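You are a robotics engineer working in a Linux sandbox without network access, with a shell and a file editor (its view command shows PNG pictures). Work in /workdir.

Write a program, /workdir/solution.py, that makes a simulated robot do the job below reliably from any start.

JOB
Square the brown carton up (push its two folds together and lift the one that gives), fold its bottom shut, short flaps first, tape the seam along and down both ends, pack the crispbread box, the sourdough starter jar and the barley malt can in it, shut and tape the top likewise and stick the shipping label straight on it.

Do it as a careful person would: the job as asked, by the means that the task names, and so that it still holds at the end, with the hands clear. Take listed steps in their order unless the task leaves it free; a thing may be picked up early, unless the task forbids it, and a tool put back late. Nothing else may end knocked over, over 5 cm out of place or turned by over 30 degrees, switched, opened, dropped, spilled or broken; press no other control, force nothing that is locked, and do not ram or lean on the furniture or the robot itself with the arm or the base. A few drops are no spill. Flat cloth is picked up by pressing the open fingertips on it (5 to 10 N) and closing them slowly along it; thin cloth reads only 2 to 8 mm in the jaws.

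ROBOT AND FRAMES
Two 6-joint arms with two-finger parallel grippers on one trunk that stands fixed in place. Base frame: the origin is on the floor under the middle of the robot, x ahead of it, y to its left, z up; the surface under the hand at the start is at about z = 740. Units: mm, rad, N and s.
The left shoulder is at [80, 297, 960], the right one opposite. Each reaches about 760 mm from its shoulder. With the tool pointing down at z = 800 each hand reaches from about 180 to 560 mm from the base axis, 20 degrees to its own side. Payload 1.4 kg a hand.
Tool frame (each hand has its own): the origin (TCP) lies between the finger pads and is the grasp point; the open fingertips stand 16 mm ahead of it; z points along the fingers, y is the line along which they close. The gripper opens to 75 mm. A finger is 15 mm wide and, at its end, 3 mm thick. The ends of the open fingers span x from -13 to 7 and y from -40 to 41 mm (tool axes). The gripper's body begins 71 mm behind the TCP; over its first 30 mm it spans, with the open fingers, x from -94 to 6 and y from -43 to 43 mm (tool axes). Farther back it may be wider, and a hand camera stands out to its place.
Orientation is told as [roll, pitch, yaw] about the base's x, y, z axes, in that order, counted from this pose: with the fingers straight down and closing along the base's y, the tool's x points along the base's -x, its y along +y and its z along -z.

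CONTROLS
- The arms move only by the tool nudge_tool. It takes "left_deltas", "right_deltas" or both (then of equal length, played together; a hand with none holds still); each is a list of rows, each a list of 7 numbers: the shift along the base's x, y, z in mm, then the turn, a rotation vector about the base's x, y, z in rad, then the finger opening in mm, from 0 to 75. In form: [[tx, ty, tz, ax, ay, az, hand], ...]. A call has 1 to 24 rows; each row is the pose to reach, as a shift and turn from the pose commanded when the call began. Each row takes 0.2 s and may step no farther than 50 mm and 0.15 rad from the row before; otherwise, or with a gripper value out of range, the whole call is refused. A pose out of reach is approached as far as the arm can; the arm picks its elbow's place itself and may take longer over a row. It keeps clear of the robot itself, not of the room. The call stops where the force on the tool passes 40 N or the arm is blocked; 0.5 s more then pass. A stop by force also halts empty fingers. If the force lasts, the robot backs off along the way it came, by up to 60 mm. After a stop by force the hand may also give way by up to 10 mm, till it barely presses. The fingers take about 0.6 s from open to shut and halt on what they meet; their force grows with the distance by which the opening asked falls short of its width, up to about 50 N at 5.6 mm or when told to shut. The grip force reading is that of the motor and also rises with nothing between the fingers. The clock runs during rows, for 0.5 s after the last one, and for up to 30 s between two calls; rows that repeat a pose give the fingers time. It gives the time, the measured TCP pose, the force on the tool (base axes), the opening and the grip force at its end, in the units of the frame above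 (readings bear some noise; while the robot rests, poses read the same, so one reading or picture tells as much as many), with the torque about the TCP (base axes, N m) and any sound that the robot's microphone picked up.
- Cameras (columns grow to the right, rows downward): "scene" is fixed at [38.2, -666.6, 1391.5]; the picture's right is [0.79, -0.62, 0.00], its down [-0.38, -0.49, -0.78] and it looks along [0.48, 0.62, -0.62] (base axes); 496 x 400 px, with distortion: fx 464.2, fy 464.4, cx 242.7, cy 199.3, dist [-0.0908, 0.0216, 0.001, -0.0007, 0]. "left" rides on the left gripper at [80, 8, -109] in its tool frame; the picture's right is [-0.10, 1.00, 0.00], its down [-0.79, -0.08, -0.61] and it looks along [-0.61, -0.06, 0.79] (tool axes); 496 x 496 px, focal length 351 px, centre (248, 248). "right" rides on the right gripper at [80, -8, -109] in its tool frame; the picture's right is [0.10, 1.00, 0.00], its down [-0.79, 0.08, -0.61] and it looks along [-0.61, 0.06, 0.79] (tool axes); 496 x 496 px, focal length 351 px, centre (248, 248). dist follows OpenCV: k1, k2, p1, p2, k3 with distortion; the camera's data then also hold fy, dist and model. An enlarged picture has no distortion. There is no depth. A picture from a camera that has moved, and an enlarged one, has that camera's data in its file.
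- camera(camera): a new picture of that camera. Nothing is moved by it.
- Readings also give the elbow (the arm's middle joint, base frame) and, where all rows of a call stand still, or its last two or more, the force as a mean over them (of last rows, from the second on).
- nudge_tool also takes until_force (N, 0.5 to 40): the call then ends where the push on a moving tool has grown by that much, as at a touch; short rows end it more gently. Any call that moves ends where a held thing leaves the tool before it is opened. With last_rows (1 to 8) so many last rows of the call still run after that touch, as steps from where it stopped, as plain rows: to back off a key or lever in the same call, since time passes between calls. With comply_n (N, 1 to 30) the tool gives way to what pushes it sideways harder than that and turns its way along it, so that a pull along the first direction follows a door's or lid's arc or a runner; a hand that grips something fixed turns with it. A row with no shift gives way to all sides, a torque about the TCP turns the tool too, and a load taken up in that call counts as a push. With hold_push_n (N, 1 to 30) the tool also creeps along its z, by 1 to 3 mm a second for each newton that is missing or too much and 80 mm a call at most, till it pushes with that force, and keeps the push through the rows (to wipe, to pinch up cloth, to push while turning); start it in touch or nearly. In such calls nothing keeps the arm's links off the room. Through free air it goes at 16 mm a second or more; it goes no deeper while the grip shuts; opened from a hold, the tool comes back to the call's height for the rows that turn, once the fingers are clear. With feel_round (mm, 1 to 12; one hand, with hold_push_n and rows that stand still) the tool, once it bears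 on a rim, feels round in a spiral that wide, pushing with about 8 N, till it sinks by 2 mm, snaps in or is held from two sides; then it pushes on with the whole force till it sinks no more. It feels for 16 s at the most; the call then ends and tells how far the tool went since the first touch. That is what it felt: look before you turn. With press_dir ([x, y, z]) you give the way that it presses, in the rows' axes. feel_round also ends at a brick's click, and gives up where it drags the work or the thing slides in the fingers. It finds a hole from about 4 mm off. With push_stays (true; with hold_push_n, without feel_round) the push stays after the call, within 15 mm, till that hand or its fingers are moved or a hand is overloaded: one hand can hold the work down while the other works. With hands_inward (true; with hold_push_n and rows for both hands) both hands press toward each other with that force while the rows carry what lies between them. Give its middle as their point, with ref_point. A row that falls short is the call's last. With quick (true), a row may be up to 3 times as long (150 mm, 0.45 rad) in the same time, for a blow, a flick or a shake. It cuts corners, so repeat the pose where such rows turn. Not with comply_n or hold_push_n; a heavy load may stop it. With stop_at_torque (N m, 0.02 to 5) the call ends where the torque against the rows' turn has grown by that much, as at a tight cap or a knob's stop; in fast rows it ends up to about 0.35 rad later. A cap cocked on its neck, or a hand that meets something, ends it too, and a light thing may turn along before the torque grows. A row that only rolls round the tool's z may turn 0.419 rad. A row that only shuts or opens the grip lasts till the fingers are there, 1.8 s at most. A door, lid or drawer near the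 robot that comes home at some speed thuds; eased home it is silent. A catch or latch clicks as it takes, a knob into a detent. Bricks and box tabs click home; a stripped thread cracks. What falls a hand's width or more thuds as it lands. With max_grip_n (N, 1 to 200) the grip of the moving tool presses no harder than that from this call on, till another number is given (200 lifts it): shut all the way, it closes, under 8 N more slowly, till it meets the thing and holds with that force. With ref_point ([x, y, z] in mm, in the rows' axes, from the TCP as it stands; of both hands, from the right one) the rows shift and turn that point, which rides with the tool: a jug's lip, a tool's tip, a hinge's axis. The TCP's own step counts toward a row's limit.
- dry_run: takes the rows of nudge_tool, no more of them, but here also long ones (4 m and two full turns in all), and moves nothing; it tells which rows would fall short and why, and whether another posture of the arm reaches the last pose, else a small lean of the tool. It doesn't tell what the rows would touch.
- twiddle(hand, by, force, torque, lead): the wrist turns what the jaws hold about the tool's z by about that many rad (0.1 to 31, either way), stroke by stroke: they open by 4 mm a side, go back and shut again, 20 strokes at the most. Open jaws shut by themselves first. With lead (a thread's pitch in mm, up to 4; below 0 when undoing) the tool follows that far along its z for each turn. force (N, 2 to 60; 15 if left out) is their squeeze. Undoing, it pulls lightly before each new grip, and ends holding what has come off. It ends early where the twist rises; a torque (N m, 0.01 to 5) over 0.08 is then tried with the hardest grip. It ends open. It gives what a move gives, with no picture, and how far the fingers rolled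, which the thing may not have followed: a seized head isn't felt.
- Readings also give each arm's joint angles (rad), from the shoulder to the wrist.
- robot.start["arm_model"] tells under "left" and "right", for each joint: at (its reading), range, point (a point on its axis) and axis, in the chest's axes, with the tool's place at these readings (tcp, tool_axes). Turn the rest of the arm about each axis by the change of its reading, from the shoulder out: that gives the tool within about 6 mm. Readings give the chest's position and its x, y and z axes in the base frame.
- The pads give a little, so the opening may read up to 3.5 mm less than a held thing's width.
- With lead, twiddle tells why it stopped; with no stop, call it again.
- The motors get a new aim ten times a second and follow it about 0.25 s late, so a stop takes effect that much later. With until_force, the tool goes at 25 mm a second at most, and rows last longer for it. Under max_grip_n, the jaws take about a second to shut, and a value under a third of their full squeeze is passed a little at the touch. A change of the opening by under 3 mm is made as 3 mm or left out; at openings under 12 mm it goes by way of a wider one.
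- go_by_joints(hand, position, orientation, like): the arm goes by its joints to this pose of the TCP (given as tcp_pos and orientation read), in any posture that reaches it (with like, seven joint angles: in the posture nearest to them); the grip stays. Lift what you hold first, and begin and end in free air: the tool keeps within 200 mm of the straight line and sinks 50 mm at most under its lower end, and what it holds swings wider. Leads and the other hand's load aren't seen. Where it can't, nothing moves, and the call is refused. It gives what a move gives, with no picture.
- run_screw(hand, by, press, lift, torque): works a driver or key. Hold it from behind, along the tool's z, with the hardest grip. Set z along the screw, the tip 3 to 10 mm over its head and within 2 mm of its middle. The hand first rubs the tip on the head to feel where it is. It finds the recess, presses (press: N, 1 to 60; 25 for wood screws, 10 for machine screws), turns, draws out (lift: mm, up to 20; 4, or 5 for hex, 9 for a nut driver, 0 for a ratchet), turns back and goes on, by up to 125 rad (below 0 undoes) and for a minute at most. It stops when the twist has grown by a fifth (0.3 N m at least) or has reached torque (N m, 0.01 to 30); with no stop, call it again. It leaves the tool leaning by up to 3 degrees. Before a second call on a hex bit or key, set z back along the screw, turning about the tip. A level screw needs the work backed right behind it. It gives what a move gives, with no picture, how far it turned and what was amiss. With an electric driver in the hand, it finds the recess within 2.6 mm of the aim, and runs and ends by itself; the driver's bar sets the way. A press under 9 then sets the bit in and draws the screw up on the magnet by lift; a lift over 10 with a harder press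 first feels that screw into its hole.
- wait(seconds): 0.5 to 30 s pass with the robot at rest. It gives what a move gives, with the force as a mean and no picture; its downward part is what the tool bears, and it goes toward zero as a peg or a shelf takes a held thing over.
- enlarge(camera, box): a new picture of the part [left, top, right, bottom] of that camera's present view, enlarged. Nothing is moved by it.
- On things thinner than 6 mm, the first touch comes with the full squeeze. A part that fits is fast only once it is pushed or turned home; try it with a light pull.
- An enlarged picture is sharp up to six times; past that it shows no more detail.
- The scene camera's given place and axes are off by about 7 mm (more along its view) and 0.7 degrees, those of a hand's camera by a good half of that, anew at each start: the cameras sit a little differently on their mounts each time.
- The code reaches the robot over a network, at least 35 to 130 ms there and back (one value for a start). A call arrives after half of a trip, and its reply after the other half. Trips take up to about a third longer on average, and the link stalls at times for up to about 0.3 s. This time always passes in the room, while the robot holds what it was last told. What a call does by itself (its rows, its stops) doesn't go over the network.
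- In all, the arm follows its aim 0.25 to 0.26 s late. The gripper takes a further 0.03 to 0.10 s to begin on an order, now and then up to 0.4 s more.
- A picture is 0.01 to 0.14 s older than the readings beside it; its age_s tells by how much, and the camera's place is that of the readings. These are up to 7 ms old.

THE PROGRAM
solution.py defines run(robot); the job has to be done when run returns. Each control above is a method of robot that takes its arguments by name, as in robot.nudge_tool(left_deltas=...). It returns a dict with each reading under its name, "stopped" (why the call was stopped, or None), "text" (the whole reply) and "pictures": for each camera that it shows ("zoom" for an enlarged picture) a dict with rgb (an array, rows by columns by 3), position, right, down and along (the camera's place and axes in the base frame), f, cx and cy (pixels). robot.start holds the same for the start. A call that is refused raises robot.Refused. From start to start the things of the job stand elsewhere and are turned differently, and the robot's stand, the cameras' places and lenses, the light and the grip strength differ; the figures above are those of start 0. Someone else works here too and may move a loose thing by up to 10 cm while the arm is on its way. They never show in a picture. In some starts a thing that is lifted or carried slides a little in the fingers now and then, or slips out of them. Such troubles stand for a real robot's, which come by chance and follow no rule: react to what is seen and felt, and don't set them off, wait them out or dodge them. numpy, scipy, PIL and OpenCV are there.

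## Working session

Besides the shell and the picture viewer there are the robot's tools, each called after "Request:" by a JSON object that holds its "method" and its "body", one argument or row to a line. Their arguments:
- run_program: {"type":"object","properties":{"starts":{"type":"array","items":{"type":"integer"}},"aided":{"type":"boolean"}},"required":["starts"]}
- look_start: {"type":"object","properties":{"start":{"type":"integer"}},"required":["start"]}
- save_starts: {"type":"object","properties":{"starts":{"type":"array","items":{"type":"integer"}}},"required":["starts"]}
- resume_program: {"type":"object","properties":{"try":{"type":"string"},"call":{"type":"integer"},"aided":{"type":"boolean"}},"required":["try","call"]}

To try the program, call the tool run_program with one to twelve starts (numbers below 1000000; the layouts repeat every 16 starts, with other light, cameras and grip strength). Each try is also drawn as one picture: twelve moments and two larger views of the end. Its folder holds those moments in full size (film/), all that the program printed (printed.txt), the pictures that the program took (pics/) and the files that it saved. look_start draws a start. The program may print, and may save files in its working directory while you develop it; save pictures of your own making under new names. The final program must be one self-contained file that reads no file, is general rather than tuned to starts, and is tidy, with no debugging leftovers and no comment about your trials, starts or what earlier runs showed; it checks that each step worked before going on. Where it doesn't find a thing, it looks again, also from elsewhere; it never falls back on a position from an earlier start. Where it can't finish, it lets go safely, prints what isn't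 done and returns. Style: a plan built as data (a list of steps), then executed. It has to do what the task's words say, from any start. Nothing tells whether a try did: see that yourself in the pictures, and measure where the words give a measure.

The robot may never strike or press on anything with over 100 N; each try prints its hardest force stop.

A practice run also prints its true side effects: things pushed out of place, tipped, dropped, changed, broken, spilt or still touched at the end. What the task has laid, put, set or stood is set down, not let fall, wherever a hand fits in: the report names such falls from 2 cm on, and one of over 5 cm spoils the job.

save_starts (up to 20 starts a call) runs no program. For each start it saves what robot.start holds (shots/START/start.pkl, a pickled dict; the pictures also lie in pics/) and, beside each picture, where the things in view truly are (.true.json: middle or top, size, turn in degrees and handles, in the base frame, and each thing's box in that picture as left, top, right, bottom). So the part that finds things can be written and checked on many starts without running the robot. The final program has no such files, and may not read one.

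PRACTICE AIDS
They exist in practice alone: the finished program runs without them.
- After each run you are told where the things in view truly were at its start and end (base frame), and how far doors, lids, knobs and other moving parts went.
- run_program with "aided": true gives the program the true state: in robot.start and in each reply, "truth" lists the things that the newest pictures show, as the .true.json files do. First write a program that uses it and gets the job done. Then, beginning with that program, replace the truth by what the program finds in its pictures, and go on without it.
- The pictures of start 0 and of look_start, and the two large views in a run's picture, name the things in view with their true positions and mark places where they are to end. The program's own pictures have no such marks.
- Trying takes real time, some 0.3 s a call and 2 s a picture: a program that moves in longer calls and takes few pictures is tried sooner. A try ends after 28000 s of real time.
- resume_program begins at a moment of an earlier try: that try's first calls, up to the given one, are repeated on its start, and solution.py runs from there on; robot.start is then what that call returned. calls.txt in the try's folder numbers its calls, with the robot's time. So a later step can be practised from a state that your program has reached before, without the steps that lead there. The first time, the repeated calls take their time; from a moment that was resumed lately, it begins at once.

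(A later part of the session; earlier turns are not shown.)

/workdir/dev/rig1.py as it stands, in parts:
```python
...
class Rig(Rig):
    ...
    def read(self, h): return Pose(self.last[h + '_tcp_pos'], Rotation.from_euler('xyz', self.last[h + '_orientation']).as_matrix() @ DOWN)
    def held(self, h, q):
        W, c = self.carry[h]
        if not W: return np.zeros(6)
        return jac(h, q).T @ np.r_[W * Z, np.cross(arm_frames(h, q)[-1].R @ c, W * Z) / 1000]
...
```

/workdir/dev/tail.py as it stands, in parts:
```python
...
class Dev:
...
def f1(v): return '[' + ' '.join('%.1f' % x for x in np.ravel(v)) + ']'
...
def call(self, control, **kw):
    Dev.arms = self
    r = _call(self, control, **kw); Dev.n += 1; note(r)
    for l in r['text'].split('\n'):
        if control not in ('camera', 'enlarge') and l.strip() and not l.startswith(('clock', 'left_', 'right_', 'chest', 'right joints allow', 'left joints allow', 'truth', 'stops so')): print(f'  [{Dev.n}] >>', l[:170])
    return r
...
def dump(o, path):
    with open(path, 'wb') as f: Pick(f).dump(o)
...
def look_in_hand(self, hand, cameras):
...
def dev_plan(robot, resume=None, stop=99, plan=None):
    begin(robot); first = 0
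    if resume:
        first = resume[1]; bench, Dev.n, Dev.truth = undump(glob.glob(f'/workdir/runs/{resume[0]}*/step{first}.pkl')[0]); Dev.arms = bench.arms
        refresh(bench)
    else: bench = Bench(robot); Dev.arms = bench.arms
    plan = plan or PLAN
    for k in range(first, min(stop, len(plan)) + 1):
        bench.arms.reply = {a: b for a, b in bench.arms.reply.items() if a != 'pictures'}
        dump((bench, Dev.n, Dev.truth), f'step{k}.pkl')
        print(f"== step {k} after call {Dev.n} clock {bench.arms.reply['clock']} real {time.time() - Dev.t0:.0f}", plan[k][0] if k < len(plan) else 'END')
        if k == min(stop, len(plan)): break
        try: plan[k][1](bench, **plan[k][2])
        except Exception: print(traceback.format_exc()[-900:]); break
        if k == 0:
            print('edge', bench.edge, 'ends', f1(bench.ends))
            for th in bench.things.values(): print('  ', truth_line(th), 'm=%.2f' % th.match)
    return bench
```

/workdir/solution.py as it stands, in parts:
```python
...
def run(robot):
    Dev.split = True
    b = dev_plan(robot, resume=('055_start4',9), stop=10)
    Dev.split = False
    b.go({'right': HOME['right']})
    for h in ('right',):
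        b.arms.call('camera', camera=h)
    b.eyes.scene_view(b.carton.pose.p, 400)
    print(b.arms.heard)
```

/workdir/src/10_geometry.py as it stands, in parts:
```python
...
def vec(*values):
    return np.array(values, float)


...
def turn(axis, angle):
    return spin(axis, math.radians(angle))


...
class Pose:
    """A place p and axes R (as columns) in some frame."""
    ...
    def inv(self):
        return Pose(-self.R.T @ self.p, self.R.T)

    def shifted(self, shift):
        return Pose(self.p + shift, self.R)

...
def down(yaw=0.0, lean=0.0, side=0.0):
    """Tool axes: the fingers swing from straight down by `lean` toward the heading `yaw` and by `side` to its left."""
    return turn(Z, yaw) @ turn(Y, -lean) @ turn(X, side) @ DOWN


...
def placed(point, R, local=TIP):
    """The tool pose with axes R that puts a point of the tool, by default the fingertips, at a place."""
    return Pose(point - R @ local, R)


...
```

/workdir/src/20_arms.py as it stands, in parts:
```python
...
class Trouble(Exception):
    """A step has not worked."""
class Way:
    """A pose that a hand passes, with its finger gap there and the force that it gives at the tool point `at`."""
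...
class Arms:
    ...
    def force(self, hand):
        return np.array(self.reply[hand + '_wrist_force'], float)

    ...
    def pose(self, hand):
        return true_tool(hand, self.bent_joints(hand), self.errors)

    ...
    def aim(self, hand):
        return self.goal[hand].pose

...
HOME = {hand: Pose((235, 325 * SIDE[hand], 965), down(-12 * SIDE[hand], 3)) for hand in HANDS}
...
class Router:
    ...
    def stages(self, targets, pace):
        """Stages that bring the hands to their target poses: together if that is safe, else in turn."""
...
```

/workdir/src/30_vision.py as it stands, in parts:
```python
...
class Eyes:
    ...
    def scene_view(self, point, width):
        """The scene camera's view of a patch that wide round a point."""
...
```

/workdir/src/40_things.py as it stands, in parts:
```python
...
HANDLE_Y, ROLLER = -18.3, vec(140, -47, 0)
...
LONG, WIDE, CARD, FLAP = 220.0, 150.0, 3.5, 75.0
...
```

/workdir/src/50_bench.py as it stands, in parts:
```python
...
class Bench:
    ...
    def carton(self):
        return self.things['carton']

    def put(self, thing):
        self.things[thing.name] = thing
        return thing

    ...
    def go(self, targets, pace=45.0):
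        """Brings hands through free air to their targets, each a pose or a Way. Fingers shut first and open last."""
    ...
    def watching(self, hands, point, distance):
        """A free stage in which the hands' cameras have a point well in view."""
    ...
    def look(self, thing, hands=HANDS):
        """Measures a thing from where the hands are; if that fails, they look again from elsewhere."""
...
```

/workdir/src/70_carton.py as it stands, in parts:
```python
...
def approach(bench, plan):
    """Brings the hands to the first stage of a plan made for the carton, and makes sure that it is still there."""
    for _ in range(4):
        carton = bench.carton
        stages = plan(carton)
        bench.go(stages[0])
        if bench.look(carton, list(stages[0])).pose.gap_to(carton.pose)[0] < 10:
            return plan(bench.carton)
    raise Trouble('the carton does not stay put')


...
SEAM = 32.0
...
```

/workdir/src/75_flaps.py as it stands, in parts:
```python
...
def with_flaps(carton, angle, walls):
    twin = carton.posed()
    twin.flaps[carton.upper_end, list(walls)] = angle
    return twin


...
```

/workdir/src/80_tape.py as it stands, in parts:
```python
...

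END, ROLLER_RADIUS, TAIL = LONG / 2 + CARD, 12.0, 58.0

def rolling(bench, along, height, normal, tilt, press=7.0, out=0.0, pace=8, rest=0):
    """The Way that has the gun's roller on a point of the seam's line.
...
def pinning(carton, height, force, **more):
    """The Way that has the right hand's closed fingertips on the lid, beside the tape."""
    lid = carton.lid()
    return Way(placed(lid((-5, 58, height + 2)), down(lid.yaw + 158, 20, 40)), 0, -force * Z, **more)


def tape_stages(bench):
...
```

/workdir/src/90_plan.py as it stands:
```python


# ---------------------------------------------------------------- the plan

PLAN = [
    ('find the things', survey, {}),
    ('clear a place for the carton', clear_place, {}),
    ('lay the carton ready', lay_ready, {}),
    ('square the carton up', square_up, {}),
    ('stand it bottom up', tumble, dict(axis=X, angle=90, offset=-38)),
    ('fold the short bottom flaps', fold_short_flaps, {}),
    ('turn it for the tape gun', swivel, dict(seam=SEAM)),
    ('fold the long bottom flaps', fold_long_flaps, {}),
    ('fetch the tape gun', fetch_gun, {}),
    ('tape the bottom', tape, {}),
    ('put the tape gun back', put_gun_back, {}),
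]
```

View /workdir/tmp/a.png

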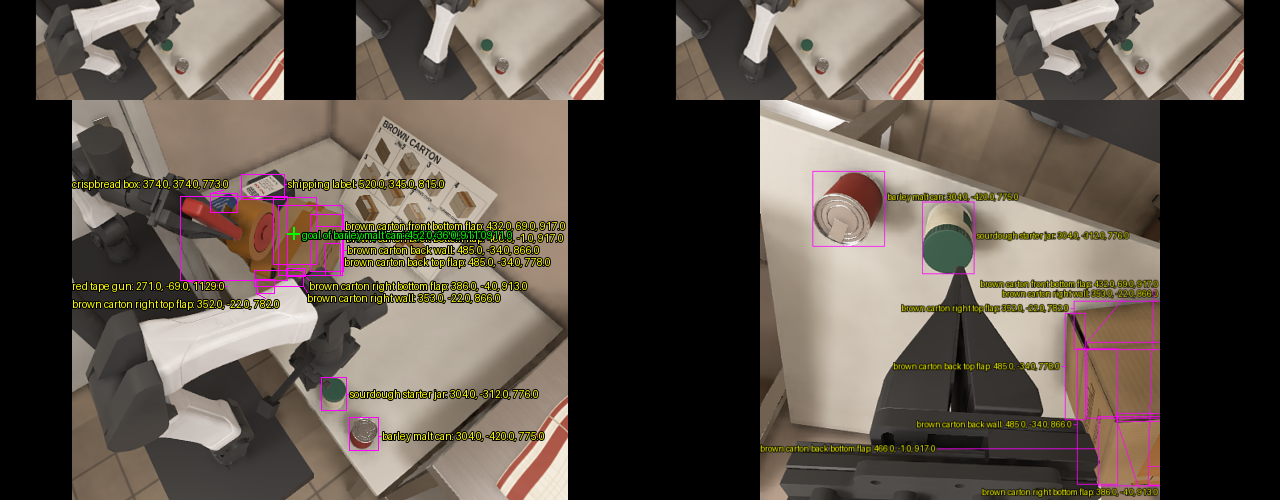

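```bash
cd /workdir; cat > dev/exp.py <<'E'
def run(robot):
    b = dev_plan(robot, resume=('055_start4',9), stop=9); arms = b.arms; Dev.mock = True
    shut, first, leave, second, pin, third = tape_stages(b)
    b.go({**shut[0], **first[0]}, pace=30)
    b.look(b.carton, ['right']); b.look_in_hand('left', ['right'])
    shut, first, leave, second, pin, third = tape_stages(b)
    arms.run(*shut[1:]); b.put(with_flaps(b.carton, 90, range(4))); arms.run(*first[:3])
    arms.reply = {a: c for a, c in arms.reply.items() if a != 'pictures'}; dump((b, Dev.n, Dev.truth), 'step50.pkl'); print('step50 at', Dev.n)
    lid = b.carton.lid()
    def roll(*st, **k):
        arms.run({'left': rolling(b, *st, **k)})
        print(Dev.n, st, k, 'roller', f1(lid.inv()((arms.pose('left') * b.held['left'].pose)(ROLLER))), 'F', f1(lid.R.T @ (arms.force('left') + 4.4 * Z)))
    def shot(): b.eyes.scene_view(lid.p, 330)
    roll(-END, -58, 180, -84, 4); roll(-END, -35, 180, -84, 4); roll(-END, -12, 180, -84, 4); roll(-END, -4, 180, -84, 3)
    for n in (180, 160, 135, 110, 90): roll(-END, 0, n, -84, 3, pace=4)
    roll(-END + 15, 0, 90, -84, 4); roll(-END + 35, 0, 90, -86, 4); roll(-55, 0, 90, -90, 6); roll(-20, 0, 90, -96, 7); shot()
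    arms.run(*leave); b.go({'right': HOME['right']})
    roll(10, 0, 90, -103, 5); roll(40, 0, 90, -110, 3); roll(70, 0, 90, -118, 1.5); roll(END - 12, 0, 90, -127, 5); shot()
    b.go(pin[0]); arms.run(*pin[1:])
    arms.reply = {a: c for a, c in arms.reply.items() if a != 'pictures'}; dump((b, Dev.n, Dev.truth), 'step51.pkl'); print('step51 at', Dev.n)
    roll(END, 0, 90, -129, 4)
    for n, f in ((70, 3), (45, 2), (20, 1.5), (0, 1.5)): roll(END, 0, n, -132, f, pace=4)
    roll(END, -8, 0, -135, 3); roll(END, -20, 0, -135, 5); roll(END, -40, 0, -135, 5); roll(END, -58, 0, -135, 5)
    roll(END, -58, 0, -135, 0, out=20); roll(END, 0, 0, -128, 0, out=40, pace=15); roll(END, 60, 0, -120, 0, out=45, pace=15); roll(END, 100, 0, -110, 0, out=45, pace=15)
    arms.run({'right': pinning(b.carton, 0, 0)}, pin[0]); b.go({'right': HOME['right']}); b.go({'left': arms.aim('left').shifted(vec(0, 200, 0))}); shot()
    b.go(b.watching(['right'], lid((END, 0, -20)), 250)); arms.call('camera', camera='right')
E
dev/build
```

```text
1990 lines
```

Request:
{"method": "resume_program", "body": {
  "try": "055_start4",
  "call": 159,
  "aided": false
}}

```text
start 4: the program ran to its end; ended at 370 s after 61 calls; force stops 0; side effects: pk gun is still touched; picture: runs/057_start4/film.png
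truly, at the start (base frame, mm): crispbread box middle [374.0, 374.0, 773.0], turned -178.0 degrees; brown carton inside top [400.0, 75.0, 818.0], turned -90.0 degrees; sourdough starter jar middle [333.0, -216.0, 776.0], turned -179.0 degrees; barley malt can middle [304.0, -420.0, 775.0], turned 76.0 degrees; shipping label middle [520.0, 345.0, 815.0], turned -90.0 degrees; brown carton back bottom flap middle [356.0, -75.0, 751.0], turned to 0.0 degrees (shut 90.0, open 0.0); brown carton front bottom flap middle [356.0, 75.0, 742.0], turned to 0.0 degrees (shut 90.0, open 0.0); brown carton back wall middle [445.0, -75.0, 751.0], turned to 178.0 degrees (shut 90.0, open 0.0); brown carton left bottom flap middle [360.0, 110.0, 748.0], turned to 0.0 degrees (shut 90.0, open 0.0); brown carton left wall middle [445.0, 110.0, 748.0], turned to 2.0 degrees (shut 90.0, open 0.0); brown carton back top flap middle [534.0, -75.0, 751.0], turned to 0.0 degrees (shut 90.0, open 0.0); brown carton left top flap middle [530.0, 110.0, 748.0], turned to 0.0 degrees (shut 90.0, open 0.0); brown carton front top flap middle [534.0, 75.0, 742.0], turned to 0.0 degrees (shut 90.0, open 0.0); label feeder middle [546.0, 345.0, 777.0], turned -90.0 degrees; bakery door lever middle [139.0, 586.0, 1021.0], turned to -0.0 degrees (shut 0.0, open 40.0)
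truly, at the end (base frame, mm): brown carton middle [413.0, 102.0, 866.0], turned -150.0 degrees; crispbread box middle [374.0, 374.0, 773.0], turned -178.0 degrees; brown carton inside top [451.0, 36.0, 911.0], turned -150.0 degrees; sourdough starter jar middle [304.0, -312.0, 776.0], turned -179.0 degrees; barley malt can middle [304.0, -420.0, 775.0], turned 76.0 degrees; shipping label middle [520.0, 345.0, 815.0], turned -90.0 degrees; red tape gun middle [293.0, 144.0, 1172.0], turned 23.0 degrees; brown carton right bottom flap middle [386.0, -4.0, 913.0], turned to 90.7 degrees (shut 90.0, open 0.0); brown carton right wall middle [352.0, -22.0, 866.0], turned to 87.4 degrees (shut 90.0, open 0.0); brown carton back bottom flap middle [465.0, -1.0, 917.0], turned to 90.3 degrees (shut 90.0, open 0.0); brown carton front bottom flap middle [432.0, 69.0, 917.0], turned to 90.3 degrees (shut 90.0, open 0.0); brown carton back wall middle [484.0, -34.0, 866.0], turned to 92.6 degrees (shut 90.0, open 0.0); brown carton right top flap middle [352.0, -22.0, 782.0], turned to -0.0 degrees (shut 90.0, open 0.0); brown carton left bottom flap middle [512.0, 73.0, 913.0], turned to 90.6 degrees (shut 90.0, open 0.0); brown carton back top flap middle [485.0, -34.0, 778.0], turned to -0.9 degrees (shut 90.0, open 0.0); brown carton left wall middle [545.0, 90.0, 866.0], turned to 87.4 degrees (shut 90.0, open 0.0)
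truly, parts that move: brown carton back bottom flap turns from 90 (shut) to 0 (open) degrees: 0 at the start, 0 to 90.3 on the way, 90.3 at the end; brown carton front bottom flap turns from 90 (shut) to 0 (open) degrees: 0 at the start, 0 to 90.4 on the way, 90.3 at the end; brown carton back wall turns from 90 (shut) to 0 (open) degrees: 178 at the start, 92.6 to 178 on the way, 92.6 at the end; brown carton left bottom flap turns from 90 (shut) to 0 (open) degrees: 0 at the start, 0 to 90.7 on the way, 90.6 at the end; brown carton left wall turns from 90 (shut) to 0 (open) degrees: 2 at the start, 2 to 87.4 on the way, 87.4 at the end; brown carton back top flap turns from 90 (shut) to 0 (open) degrees: 0 at the start, -1.3 to 1 on the way, -0.9 at the end; brown carton left top flap turns from 90 (shut) to 0 (open) degrees: 0 at the start, 0 to 1.2 on the way, 1.1 at the end; brown carton front top flap turns from 90 (shut) to 0 (open) degrees: 0 at the start, 0 to 2.1 on the way, 2.1 at the end
```

```bash
cd /workdir; dev/l; cat > dev/lastpics <<'E'
#!/usr/bin/env python3
"""lastpics N [size] [run]: last N pictures of the last run -> tmp/a.png"""
import cv2,glob,sys,os,numpy as np
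n=int(sys.argv[1]); s=int(sys.argv[2]) if len(sys.argv)>2 else 600
d=sorted(glob.glob('/workdir/runs/'+(sys.argv[3] if len(sys.argv)>3 else '')+'*'))[-1]
ims=[cv2.resize(cv2.imread(x),(s,s),interpolation=cv2.INTER_AREA) for x in sorted(glob.glob(d+'/pics/*.png'))[-n:]]
c=min(len(ims),max(1,2000//s)); ims+=[0*ims[0]]*(-len(ims)%c)
if os.path.exists('/workdir/tmp/a.png'): os.remove('/workdir/tmp/a.png')
cv2.imwrite('/workdir/tmp/a.png',np.vstack([np.hstack(ims[i:i+c]) for i in range(0,len(ims),c)]))
E
chmod +x dev/lastpics; dev/lastpics 4 500
```

```text
#### 057_start4
== step 9 after call 159 clock 269.6 real 0 tape the bottom
[164] see carton [449.6 31.1 865.6] yaw -149.9 fold 87 flaps [[47, 95, 52, 95], [0, 0, 0, 0]] m=0.94 moved 1
[165] in left tape gun [635.1 135.4 1104.2] yaw -142.9 | err [155.1 277.4 29.2] yaw -4.0 tilt 89 (old) my tilt 89.2 grip at [-50.9 -18.3 -3.5] change [-0.2 0.0 4.2] [0.0 -0.4 0.0] m=0.68 doubt [3.0 6.2 1.8] gap
step50 at 170
171 (-113.5, -58, 180, -84, 4) {} roller [-131.2 0.6 -54.7] F [-11.5 4.3 1.6]
  [172] >> heard: rip
172 (-113.5, -35, 180, -84, 4) {} roller [-131.1 0.7 -35.0] F [-4.5 0.1 -3.9]
  [173] >> heard: rip
173 (-113.5, -12, 180, -84, 4) {} roller [-130.6 0.6 -12.5] F [-4.4 0.9 -3.7]
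174 (-113.5, -4, 180, -84, 3) {} roller [-130.1 0.3 -5.8] F [-3.4 0.7 -3.2]
175 (-113.5, 0, 180, -84, 3) {'pace': 4} roller [-129.8 -0.1 -2.4] F [-4.5 -0.3 -3.1]
176 (-113.5, 0, 160, -84, 3) {'pace': 4} roller [-124.6 -0.3 6.8] F [-2.2 -1.6 -1.9]
177 (-113.5, 0, 135, -84, 3) {'pace': 4} roller [-121.1 -0.0 10.0] F [-4.1 0.1 -0.8]
178 (-113.5, 0, 110, -84, 3) {'pace': 4} roller [-106.0 0.4 11.7] F [-7.3 4.4 4.1]
179 (-113.5, 0, 90, -84, 3) {'pace': 4} roller [-103.3 -2.6 11.3] F [-7.5 3.0 5.6]
180 (-98.5, 0, 90, -84, 4) {} roller [-98.2 -1.0 11.6] F [-6.1 2.4 5.4]
  [181] >> heard: rip
181 (-78.5, 0, 90, -86, 4) {} roller [-84.9 -1.7 11.9] F [-6.7 3.3 6.0]
  [182] >> heard: rip
182 (-55, 0, 90, -90, 6) {} roller [-65.2 -0.3 12.2] F [-5.4 3.1 7.7]
  [183] >> heard: rip
183 (-20, 0, 90, -96, 7) {} roller [-31.8 -1.5 12.4] F [-2.3 2.8 9.3]
  [190] >> heard: rip
190 (10, 0, 90, -103, 5) {} roller [4.3 -0.5 12.7] F [-3.8 4.6 6.4]
  [191] >> heard: rip
191 (40, 0, 90, -110, 3) {} roller [37.8 0.1 12.9] F [-2.0 4.1 5.4]
192 (70, 0, 90, -118, 1.5) {} roller [69.4 -0.4 13.2] F [-1.3 4.3 4.0]
  [193] >> heard: snap, rip
193 (101.5, 0, 90, -127, 5) {} roller [97.6 -0.6 14.0] F [-1.4 -0.6 7.1]
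step51 at 199
200 (113.5, 0, 90, -129, 4) {} roller [118.5 -2.6 2.3] F [-0.6 -0.1 3.1]
201 (113.5, 0, 70, -132, 3) {'pace': 4} roller [119.6 -14.9 -11.7] F [0.3 -0.4 3.7]
202 (113.5, 0, 45, -132, 2) {'pace': 4} roller [120.1 -10.9 -5.9] F [-0.1 -0.0 3.6]
203 (113.5, 0, 20, -132, 1.5) {'pace': 4} roller [120.1 -6.2 -0.1] F [-0.9 -0.8 4.0]
204 (113.5, 0, 0, -132, 1.5) {'pace': 4} roller [119.8 -4.1 0.5] F [-0.5 0.9 3.7]
205 (113.5, -8, 0, -135, 3) {} roller [115.0 -0.9 4.5] F [2.0 -0.6 6.2]
206 (113.5, -20, 0, -135, 5) {} roller [114.6 5.8 4.7] F [4.7 -1.5 6.8]
207 (113.5, -40, 0, -135, 5) {} roller [114.9 18.4 4.8] F [4.0 -1.2 8.7]
208 (113.5, -58, 0, -135, 5) {} roller [115.3 27.7 4.7] F [5.0 -2.2 11.4]
209 (113.5, -58, 0, -135, 0) {'out': 20} roller [144.5 1.6 -54.2] F [-2.3 -4.0 0.1]
210 (113.5, 0, 0, -128, 0) {'out': 40, 'pace': 15} roller [168.8 7.0 5.4] F [1.7 0.2 -3.6]
211 (113.5, 60, 0, -120, 0) {'out': 45, 'pace': 15} roller [172.7 6.4 66.6] F [1.2 1.1 -2.9]
  [212] >> heard: snap
212 (113.5, 100, 0, -110, 0) {'out': 45, 'pace': 15} roller [169.5 8.3 106.5] F [0.7 -4.4 -4.5]
```

View /workdir/tmp/a.png

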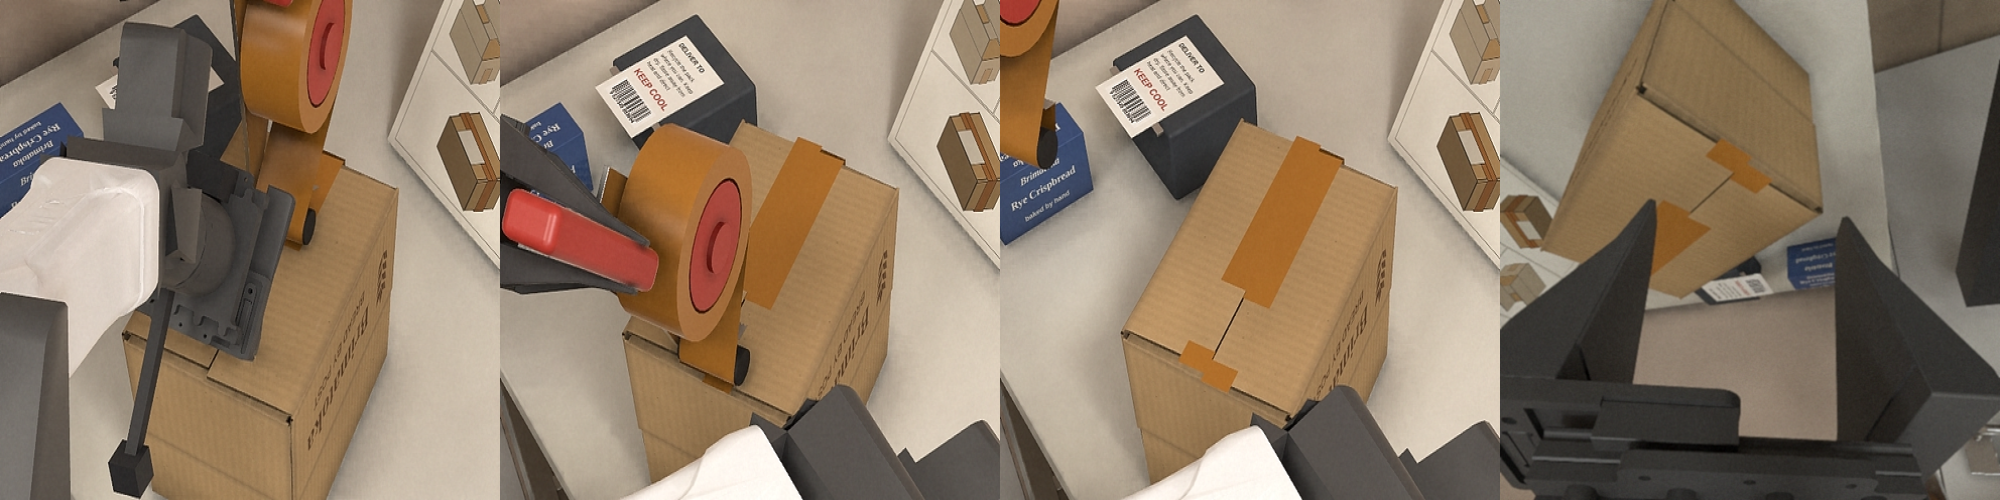

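```bash
cd /workdir
cat > dev/exp.py <<'E'
def run(robot):
    b = dev_plan(robot, resume=('057_start4',50), stop=0); arms = b.arms; Dev.mock = True
    shut, first, leave, second, pin, third = tape_stages(b)
    lid = b.carton.lid(); off = np.zeros(3)
    def where(): return lid.inv()((arms.pose('left') * b.held['left'].pose)(ROLLER)) - off
    def roll(d, z, tilt, fwd, dn, pace=8):
        gun = b.held['left'].pose
        pose = placed(lid(vec(d, 0, z) + off), lid.R @ turn(Y, -tilt) @ turn(X, -90), ROLLER)
        arms.run({'left': Way(pose * gun.inv(), None, lid.R @ vec(fwd, 0, -dn), gun(ROLLER), pace)})
        print(Dev.n, (round(d), round(z), fwd, dn), 'roller', f1(where()), 'F', f1(lid.R.T @ (arms.force('left') + 4.4 * Z)))
    def shot(): b.eyes.scene_view(lid.p, 330)
    W = END + 12
    roll(-W, -62, -84, 5.5, 0); off[0] = where()[0] + W; print('off', off)
    roll(-W, -20, -84, 5.5, 0); roll(-W, -10, -84, 4, 0)
    for z in (0, 4, 8, 12, 16):
        roll(-W + 4, z, -84, 3.5, 1, 4)
        if where()[0] > -W + 7: break
    roll(max(where()[0], -END) + 5, 12, -84, 2, 5, 4); roll(max(where()[0], -END + 10) + 10, 12, -85, 0, 7)
    roll(-20, 12, -96, 0, 7)
    arms.run(*leave); b.go({'right': HOME['right']})
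    roll(0, 12, -100, 0, 7); roll(0, 14, -100, 0, 0); roll(40, 14, -110, 0, 0); roll(40, 12, -110, 0, 7); roll(50, 12, -112, 0, 7); shot()
    roll(-10, 12, -98, 0, 7); roll(95, 12, -125, 0, 7); shot()
    b.go(pin[0]); arms.run(*pin[1:])
    roll(105, 12, -128, 0, 5.5)
    for d in (0, 3, 6, 9):
        roll(W + d, -14, -132, 0, 0, 4)
        if where()[2] < -9: break
    roll(W, min(-15, where()[2]), -133, -5.5, 0); roll(W, -62, -135, -5.5, 0)
    roll(W + 15, -60, -135, 0, 0); roll(W + 40, 0, -128, 0, 0, 15); roll(W + 45, 40, -120, 0, 0, 15); roll(W + 45, 80, -110, 0, 0, 15)
    arms.run({'right': pinning(b.carton, 0, 0)}, pin[0]); b.go({'right': HOME['right']}); b.go({'left': arms.aim('left').shifted(vec(0, 200, 0))}); shot()
    b.go({'right': Pose((330, -190, 930), down(45, 50))}); arms.call('camera', camera='right')
E
dev/build
```

```text
1995 lines
```

Request:
{"method": "resume_program", "body": {
  "try": "057_start4",
  "call": 170,
  "aided": false
}}

```text
start 4: the program ran to its end; ended at 380 s after 54 calls; force stops 0; side effects: pk gun is still touched; picture: runs/058_start4/film.png
truly, at the start (base frame, mm): crispbread box middle [374.0, 374.0, 773.0], turned -178.0 degrees; brown carton inside top [400.0, 75.0, 818.0], turned -90.0 degrees; sourdough starter jar middle [333.0, -216.0, 776.0], turned -179.0 degrees; barley malt can middle [304.0, -420.0, 775.0], turned 76.0 degrees; shipping label middle [520.0, 345.0, 815.0], turned -90.0 degrees; brown carton back bottom flap middle [356.0, -75.0, 751.0], turned to 0.0 degrees (shut 90.0, open 0.0); brown carton front bottom flap middle [356.0, 75.0, 742.0], turned to 0.0 degrees (shut 90.0, open 0.0); brown carton back wall middle [445.0, -75.0, 751.0], turned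 to 178.0 degrees (shut 90.0, open 0.0); brown carton left bottom flap middle [360.0, 110.0, 748.0], turned to 0.0 degrees (shut 90.0, open 0.0); brown carton left wall middle [445.0, 110.0, 748.0], turned to 2.0 degrees (shut 90.0, open 0.0); brown carton back top flap middle [534.0, -75.0, 751.0], turned to 0.0 degrees (shut 90.0, open 0.0); brown carton left top flap middle [530.0, 110.0, 748.0], turned to 0.0 degrees (shut 90.0, open 0.0); brown carton front top flap middle [534.0, 75.0, 742.0], turned to 0.0 degrees (shut 90.0, open 0.0); label feeder middle [546.0, 345.0, 777.0], turned -90.0 degrees; bakery door lever middle [139.0, 586.0, 1021.0], turned to -0.0 degrees (shut 0.0, open 40.0)
truly, at the end (base frame, mm): brown carton middle [413.0, 102.0, 866.0], turned -150.0 degrees; crispbread box middle [374.0, 374.0, 773.0], turned -178.0 degrees; brown carton inside top [451.0, 36.0, 911.0], turned -150.0 degrees; sourdough starter jar middle [304.0, -312.0, 776.0], turned -179.0 degrees; barley malt can middle [304.0, -420.0, 775.0], turned 76.0 degrees; shipping label middle [520.0, 345.0, 815.0], turned -90.0 degrees; red tape gun middle [300.0, 147.0, 1156.0], turned 21.0 degrees; brown carton right wall middle [352.0, -22.0, 866.0], turned to 87.4 degrees (shut 90.0, open 0.0); brown carton right bottom flap middle [386.0, -4.0, 913.0], turned to 90.6 degrees (shut 90.0, open 0.0); brown carton right top flap middle [352.0, -22.0, 782.0], turned to -0.0 degrees (shut 90.0, open 0.0); brown carton back wall middle [484.0, -34.0, 866.0], turned to 92.6 degrees (shut 90.0, open 0.0); brown carton back bottom flap middle [465.0, -1.0, 917.0], turned to 90.3 degrees (shut 90.0, open 0.0); brown carton back top flap middle [485.0, -34.0, 778.0], turned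 to -0.9 degrees (shut 90.0, open 0.0); brown carton front bottom flap middle [432.0, 69.0, 917.0], turned to 90.3 degrees (shut 90.0, open 0.0); brown carton left bottom flap middle [512.0, 73.0, 913.0], turned to 90.6 degrees (shut 90.0, open 0.0); brown carton left wall middle [546.0, 90.0, 866.0], turned to 87.4 degrees (shut 90.0, open 0.0)
truly, parts that move: brown carton back bottom flap turns from 90 (shut) to 0 (open) degrees: 0 at the start, 0 to 90.3 on the way, 90.3 at the end; brown carton front bottom flap turns from 90 (shut) to 0 (open) degrees: 0 at the start, 0 to 90.4 on the way, 90.3 at the end; brown carton back wall turns from 90 (shut) to 0 (open) degrees: 178 at the start, 92.6 to 178 on the way, 92.6 at the end; brown carton left bottom flap turns from 90 (shut) to 0 (open) degrees: 0 at the start, 0 to 90.7 on the way, 90.6 at the end; brown carton left wall turns from 90 (shut) to 0 (open) degrees: 2 at the start, 2 to 87.4 on the way, 87.4 at the end; brown carton back top flap turns from 90 (shut) to 0 (open) degrees: 0 at the start, -0.9 to 1 on the way, -0.9 at the end; brown carton left top flap turns from 90 (shut) to 0 (open) degrees: 0 at the start, 0 to 1.2 on the way, 1.1 at the end; brown carton front top flap turns from 90 (shut) to 0 (open) degrees: 0 at the start, 0 to 2.2 on the way, 1.9 at the end
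```

```bash
cd /workdir; dev/l; dev/lastpics 4 500
```

```text
#### 058_start4
172 (-126, -62, 5.5, 0) roller [-130.9 0.9 -57.0] F [-9.9 2.5 -0.2]
off [-5.4  0.   0. ]
  [173] >> heard: rip
173 (-126, -20, 5.5, 0) roller [-123.4 2.6 -23.5] F [-2.6 -1.0 -4.4]
  [174] >> heard: rip
174 (-126, -10, 4, 0) roller [-122.9 1.4 -13.1] F [-2.6 -0.3 -3.6]
175 (-122, 0, 3.5, 1) roller [-124.5 -1.9 -9.0] F [-3.9 0.5 -3.7]
176 (-122, 4, 3.5, 1) roller [-124.7 -2.5 -7.6] F [-4.2 1.1 -3.4]
177 (-122, 8, 3.5, 1) roller [-124.7 -2.8 -3.7] F [-2.3 -1.4 -2.7]
178 (-122, 12, 3.5, 1) roller [-119.1 -0.2 5.7] F [0.7 -2.5 -2.9]
179 (-122, 16, 3.5, 1) roller [-110.5 -0.3 11.0] F [3.7 -3.6 -0.6]
  [180] >> heard: rip, rip
180 (-106, 12, 2, 5) roller [-68.8 -8.5 10.7] F [-6.8 3.8 6.7]
181 (-59, 12, 0, 7) roller [-58.1 -4.2 11.4] F [-5.1 2.6 9.0]
  [182] >> heard: rip, rip
182 (-20, 12, 0, 7) roller [-31.2 -0.8 12.7] F [-4.8 2.1 9.0]
  [188] >> heard: rip
188 (0, 12, 0, 7) roller [-10.4 -1.1 13.0] F [-4.4 3.2 9.1]
190 (0, 14, 0, 0) roller [-8.9 -0.8 12.9] F [-1.8 1.1 -2.7]
191 (40, 14, 0, 0) roller [39.2 1.6 17.6] F [-2.2 4.3 3.3]
  [193] >> heard: rip
193 (40, 12, 0, 7) roller [38.9 -0.1 13.5] F [-1.5 4.2 9.5]
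194 (50, 12, 0, 7) roller [43.3 -1.4 13.4] F [-2.7 2.4 10.0]
  [196] >> heard: rip, rip
196 (-10, 12, 0, 7) roller [-2.1 1.1 12.3] F [3.5 -3.3 4.4]
  [197] >> heard: rip, rip
198 (95, 12, 0, 7) roller [86.8 -2.0 14.1] F [-1.1 0.5 9.1]
  [205] >> heard: rip
205 (105, 12, 0, 5.5) roller [97.5 -2.0 14.0] F [-1.4 -0.2 8.7]
207 (126, -14, 0, 0) roller [111.3 5.2 12.6] F [-1.9 -0.5 6.6]
208 (128, -14, 0, 0) roller [115.0 5.9 12.1] F [-1.7 -2.9 4.4]
209 (132, -14, 0, 0) roller [128.4 7.2 0.2] F [-1.2 -1.5 1.4]
210 (134, -14, 0, 0) roller [133.6 8.0 -2.9] F [-2.4 -1.6 0.8]
  [211] >> heard: rip
211 (126, -15, -5.5, 0) roller [124.8 -0.1 -11.8] F [6.1 -0.8 2.7]
  [212] >> heard: rip
212 (126, -62, -5.5, 0) roller [123.2 -0.7 -61.1] F [5.2 -1.0 3.6]
213 (140, -60, 0, 0) roller [137.6 -2.5 -60.8] F [-3.1 -4.8 0.0]
214 (166, 0, 0, 0) roller [167.1 6.8 6.6] F [1.4 0.1 -2.9]
  [215] >> heard: snap
215 (170, 40, 0, 0) roller [170.8 6.5 45.7] F [0.5 0.6 -3.7]
216 (170, 80, 0, 0) roller [171.3 6.9 84.0] F [0.2 -3.1 -4.6]
```

View /workdir/tmp/a.png

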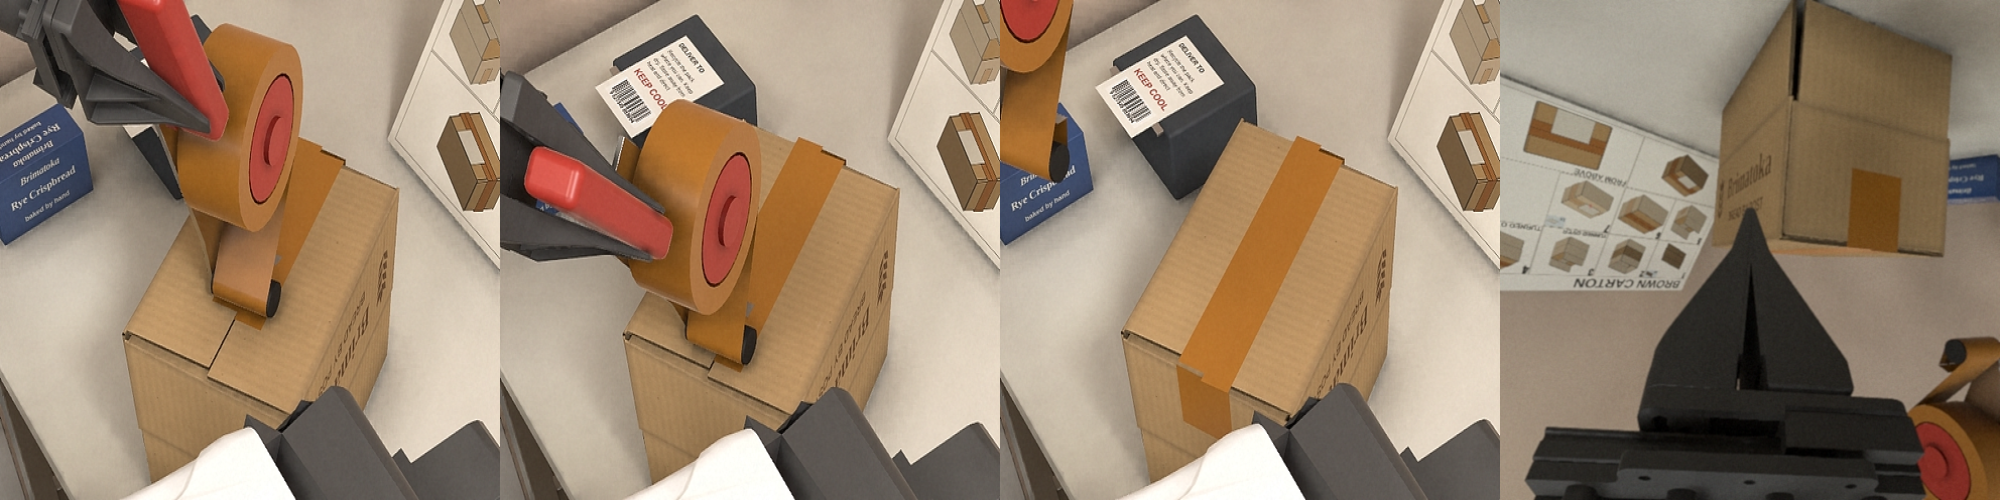

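```bash
cd /workdir
python3 - <<'E'
p='/workdir/src/80_tape.py'; s=open(p).read()
s=s[:s.index("END, ROLLER_RADIUS")]
s+='''# The roller's middle is that far from the lid's middle when it is on an end wall, and that high when it is on the lid.
ON_END, ON_LID, TAIL = LONG / 2 + CARD + 12, 12.0, 62.0
GUN_TILT = ((-100, -20, 60, 100, ON_END, ON_END + 45), (-84, -96, -115, -127, -135, -122))


class Stroke:
    """Runs the gun's roller up the far end, along the seam and down the near end, in the lid's axes.

    The arm gives so much that a hard-pressed roller would shoot round the edges, so it eases off there.
    """

    def __init__(self, bench):
        self.arms, self.lid, self.gun = bench.arms, bench.carton.lid(), bench.held['left'].pose

    def way(self, along, height, forward=0.0, downward=0.0, pace=8):
        R = self.lid.R @ turn(Y, -np.interp(along, *GUN_TILT)) @ turn(X, -90)
        return Way(placed(self.lid((along, 0, height)), R, ROLLER) * self.gun.inv(), None,
                   self.lid.R @ vec(forward, 0, -downward), self.gun(ROLLER), pace)

    def roll(self, *stations):
        """Takes the roller through the stations and tells how far along and how high it then is."""
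        self.arms.run(*[{'left': self.way(*station)} for station in stations])
        return self.lid.inv()((self.arms.pose('left') * self.gun)(ROLLER))[::2]

    def begin(self):
        along, _ = self.roll((-ON_END - 14, -TAIL, 0, 0, 15), (-ON_END - 3, -TAIL, 0, 0, 4), (-ON_END, -TAIL, 5.5))
        if abs(along + ON_END) > 20:
            raise Trouble('the roller does not find the far end')
        self.lid = self.lid * Pose((along + ON_END) * X)
        self.roll((-ON_END, -20, 5.5), (-ON_END, -10, 4))
        for height in range(2, 30, 4):
            along, _ = self.roll((4 - ON_END, height, 3.5, 1, 4))
            if along > 7 - ON_END:
                break
        else:
            raise Trouble('the roller does not come over the far edge')
        along, _ = self.roll((max(along, 12 - ON_END), ON_LID, 1.5, 5, 4))
        self.roll((max(along, -95), ON_LID, 0, 7), (-95, ON_LID, 0, 8), (-60, ON_LID, 0.8, 7), (-28, ON_LID, 0.8, 7))

    def finish(self):
        self.roll((103, ON_LID, 0.8, 5.5))
        for beyond in range(3, 25, 3):
            along, height = self.roll((ON_END + beyond, -14, 0, 0, 4))
            if along > ON_END:
                break
        else:
            raise Trouble('the roller does not come over the near edge')
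        self.roll((ON_END + 4, min(height, -17), 0, 0, 4), (ON_END, min(height, -17), -5.5), (ON_END, -TAIL, -5.5))
        self.roll((ON_END + 15, -TAIL), (ON_END + 40, 0, 0, 0, 15), (ON_END + 45, 75, 0, 0, 15))


def straddling(carton, height, gap, force=0.0, pace=5):
    """The Way that has the right hand's open fingertips on both long flaps."""
    lid = carton.lid()
    return {'right': Way(placed(lid((66, 0, height + 2)), down(lid.yaw + 180, 40)), gap, -force * Z, pace=pace)}


def pinning(carton, height, force=0.0, pace=10):
    """The Way that has the right hand's closed fingertips on the lid, beside the tape."""
    lid = carton.lid()
    return {'right': Way(placed(lid((-5, 58, height + 2)), down(lid.yaw + 158, 20, 40)), 0, -force * Z, pace=pace)}


def tape(bench):
    """The right hand keeps the flaps shut, and later the carton still, while the left one lays the tape."""
    arms = bench.arms
    approach(bench, lambda carton: [{**straddling(carton, 75, 66), 'left': Stroke(bench).way(-ON_END - 25, 50)}])
    bench.look_in_hand('left', ['right'])
    carton, stroke = bench.carton, Stroke(bench)
    arms.run(*[straddling(carton, *station) for station in ((42, 66, 0, 12), (25, 62, 8), (8, 54, 14), (0, 50, 22))])
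    bench.put(with_flaps(carton, 90, range(4)))
    stroke.begin()
    arms.run(straddling(carton, 0, 50), straddling(carton, 40, 50, pace=15))
    bench.go({'right': Way(HOME['right'], 0)})
    stroke.roll(*[(along, ON_LID, 0.8, 7) for along in (20, 60, 92)])
    bench.go(pinning(carton, 40))
    arms.run(pinning(carton, 6), pinning(carton, 0, 18, 4))
    stroke.finish()
    arms.run(pinning(carton, 0), pinning(carton, 40))
'''
open(p,'w').write(s)
p='/workdir/src/70_carton.py'; s=open(p).read()
s=s.replace("bench.look(carton, list(stages[0])).pose","bench.look(carton, [hand for hand in stages[0] if hand not in bench.held]).pose")
open(p,'w').write(s)
p='/workdir/src/90_plan.py'; s=open(p).read()
s=s.replace("put_gun_back, {}),\n","put_gun_back, {}),\n    ('stand the carton upright', tumble, dict(axis=Z, angle=180, offset=45)),\n    ('turn it for packing', swivel, dict(seam=SEAM)),\n")
open(p,'w').write(s)
E
cat > dev/exp.py <<'E'
def run(robot):
    b = dev_plan(robot, resume=('055_start4',9))
E
dev/build
```

```text
1986 lines
```

Request:
{"method": "resume_program", "body": {
  "try": "055_start4",
  "call": 159,
  "aided": true
}}

```text
start 4: the program ran to its end; ended at 358 s after 47 calls; force stops 0; side effects: pk gun is still touched; picture: runs/059_start4/film.png
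truly, at the start (base frame, mm): crispbread box middle [374.0, 374.0, 773.0], turned -178.0 degrees; brown carton inside top [400.0, 75.0, 818.0], turned -90.0 degrees; sourdough starter jar middle [333.0, -216.0, 776.0], turned -179.0 degrees; barley malt can middle [304.0, -420.0, 775.0], turned 76.0 degrees; shipping label middle [520.0, 345.0, 815.0], turned -90.0 degrees; brown carton back bottom flap middle [356.0, -75.0, 751.0], turned to 0.0 degrees (shut 90.0, open 0.0); brown carton front bottom flap middle [356.0, 75.0, 742.0], turned to 0.0 degrees (shut 90.0, open 0.0); brown carton back wall middle [445.0, -75.0, 751.0], turned to 178.0 degrees (shut 90.0, open 0.0); brown carton left bottom flap middle [360.0, 110.0, 748.0], turned to 0.0 degrees (shut 90.0, open 0.0); brown carton left wall middle [445.0, 110.0, 748.0], turned to 2.0 degrees (shut 90.0, open 0.0); brown carton back top flap middle [534.0, -75.0, 751.0], turned to 0.0 degrees (shut 90.0, open 0.0); brown carton left top flap middle [530.0, 110.0, 748.0], turned to 0.0 degrees (shut 90.0, open 0.0); brown carton front top flap middle [534.0, 75.0, 742.0], turned to 0.0 degrees (shut 90.0, open 0.0); label feeder middle [546.0, 345.0, 777.0], turned -90.0 degrees; bakery door lever middle [139.0, 586.0, 1021.0], turned to -0.0 degrees (shut 0.0, open 40.0)
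truly, at the end (base frame, mm): brown carton middle [412.0, 103.0, 866.0], turned -150.0 degrees; crispbread box middle [374.0, 374.0, 773.0], turned -178.0 degrees; brown carton inside top [451.0, 37.0, 911.0], turned -150.0 degrees; sourdough starter jar middle [304.0, -312.0, 776.0], turned -179.0 degrees; barley malt can middle [304.0, -420.0, 775.0], turned 76.0 degrees; shipping label middle [520.0, 345.0, 815.0], turned -90.0 degrees; brown carton back bottom flap middle [464.0, 0.0, 917.0], turned to 90.3 degrees (shut 90.0, open 0.0); red tape gun middle [240.0, -139.0, 947.0], turned 51.0 degrees; brown carton right bottom flap middle [385.0, -3.0, 913.0], turned to 90.7 degrees (shut 90.0, open 0.0); brown carton back wall middle [483.0, -33.0, 866.0], turned to 92.6 degrees (shut 90.0, open 0.0); brown carton front bottom flap middle [431.0, 70.0, 917.0], turned to 90.3 degrees (shut 90.0, open 0.0); brown carton left bottom flap middle [511.0, 73.0, 913.0], turned to 90.6 degrees (shut 90.0, open 0.0); brown carton right wall middle [351.0, -21.0, 866.0], turned to 87.4 degrees (shut 90.0, open 0.0); brown carton back top flap middle [484.0, -34.0, 778.0], turned to -1.3 degrees (shut 90.0, open 0.0); brown carton right top flap middle [351.0, -20.0, 782.0], turned to -0.0 degrees (shut 90.0, open 0.0); brown carton front top flap middle [413.0, 103.0, 778.0], turned to 1.4 degrees (shut 90.0, open 0.0)
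truly, parts that move: brown carton back bottom flap turns from 90 (shut) to 0 (open) degrees: 0 at the start, 0 to 90.3 on the way, 90.3 at the end; brown carton front bottom flap turns from 90 (shut) to 0 (open) degrees: 0 at the start, 0 to 90.3 on the way, 90.3 at the end; brown carton back wall turns from 90 (shut) to 0 (open) degrees: 178 at the start, 92.6 to 178 on the way, 92.6 at the end; brown carton left bottom flap turns from 90 (shut) to 0 (open) degrees: 0 at the start, 0 to 90.7 on the way, 90.6 at the end; brown carton left wall turns from 90 (shut) to 0 (open) degrees: 2 at the start, 2 to 87.4 on the way, 87.4 at the end; brown carton back top flap turns from 90 (shut) to 0 (open) degrees: 0 at the start, -2.3 to 1 on the way, -1.3 at the end; brown carton left top flap turns from 90 (shut) to 0 (open) degrees: 0 at the start, 0 to 1.2 on the way, 1.1 at the end; brown carton front top flap turns from 90 (shut) to 0 (open) degrees: 0 at the start, 0 to 1.7 on the way, 1.4 at the end
```

```bash
cd /workdir; W=170 dev/l | grep -v '^\[[0-9]*\]  [lr] tip'; rm tmp/a.png; python3 dev/mont.py last d=film c=4 s=0.7
```

```text
#### 059_start4
== step 9 after call 159 clock 269.6 real 0 tape the bottom
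[163] see carton [449.6 31.1 865.6] yaw -149.9 fold 87 flaps [[47, 95, 52, 95], [0, 0, 0, 0]] | err [0.2 -0.9 -0.4] 0.0deg fold 87 bb=53 fb=48 lb=91 rb=91 m=0.93 moved 1
[164] in left tape gun [635.7 134.7 1107.3] yaw -139.9 | err [3.7 -3.3 -1.7] yaw -127.0 tilt 87 my tilt 88.9 grip at [-50.9 -18.3 -3.4] change [-0.2 0.0 4.4] [0.0 -0.7 0.
  [171] >> heard: rip
  [174] >> heard: rip
  [177] >> heard: rip
  [178] >> heard: rip, rip, rip
  [179] >> heard: rip
  [186] >> heard: rip, rip, rip
  [187] >> heard: rip
  [195] >> heard: rip
  [196] >> heard: snap
== step 10 after call 199 clock 348.9 real 170 put the tape gun back
  [200] >> left hand out of reach, approached as far as the arm can: row 17 (row 17: the arm would meet the other arm; short by 19.0 mm and 0.07 rad)
  [200] >> the right forearm leant on something, up to 9 N
  [201] >> left hand out of reach, approached as far as the arm can: row 1 (row 1: the arm would meet the other arm; short by 39.0 mm and 0.14 rad)
  [202] >> left hand out of reach, approached as far as the arm can: row 1 (row 1: the arm would meet the other arm; short by 27.0 mm and 0.087 rad)
  [203] >> left hand out of reach, approached as far as the arm can: row 1 (row 1: the arm would meet the other arm; short by 38.0 mm and 0.122 rad)
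  [204] >> left hand out of reach, approached as far as the arm can: row 1 (row 1: the arm would meet the other arm; short by 32.0 mm and 0.105 rad)
  [205] >> left hand out of reach, approached as far as the arm can: row 1 (row 1: the arm would meet the other arm; short by 38.0 mm and 0.122 rad)
  [206] >> left hand out of reach, approached as far as the arm can: row 1 (row 1: the arm would meet the other arm; short by 44.0 mm and 0.14 rad)
:
  File "solution.py", line 1979, in dev_plan
    try: plan[k][1](bench, **plan[k][2])
         ~~~~~~~~~~^^^^^^^^^^^^^^^^^^^^^
  File "solution.py", line 1736, in put_gun_back
    hand_over(bench, 'left')
    ~~~~~~~~~^^^^^^^^^^^^^^^
  File "solution.py", line 1708, in hand_over
    bench.go({giver: HANDOVER * bench.held[giver].pose.inv()}, pace=25)
    ~~~~~~~~^^^^^^^^^^^^^^^^^^^^^^^^^^^^^^^^^^^^^^^^^^^^^^^^^^^^^^^^^^^
  File "solution.py", line 1174, in go
    arms.run(*stages, {hand: Way(way.pose, way.gap, rest=1) for hand, way in ways.items()})
    ~~~~~~~~^^^^^^^^^^^^^^^^^^^^^^^^^^^^^^^^^^^^^^^^^^^^^^^^^^^^^^^^^^^^^^^^^^^^^^^^^^^^^^^
  File "solution.py", line 1959, in run_stages
    try: _run(self, *stages, **k)
         ~~~~^^^^^^^^^^^^^^^^^^^^
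  File "solution.py", line 463, in run
    raise Trouble('the arms cannot go that way')
<run_path>.Trouble: the arms cannot go that way

/workdir/runs/059_start4 12 (1792, 840)
```

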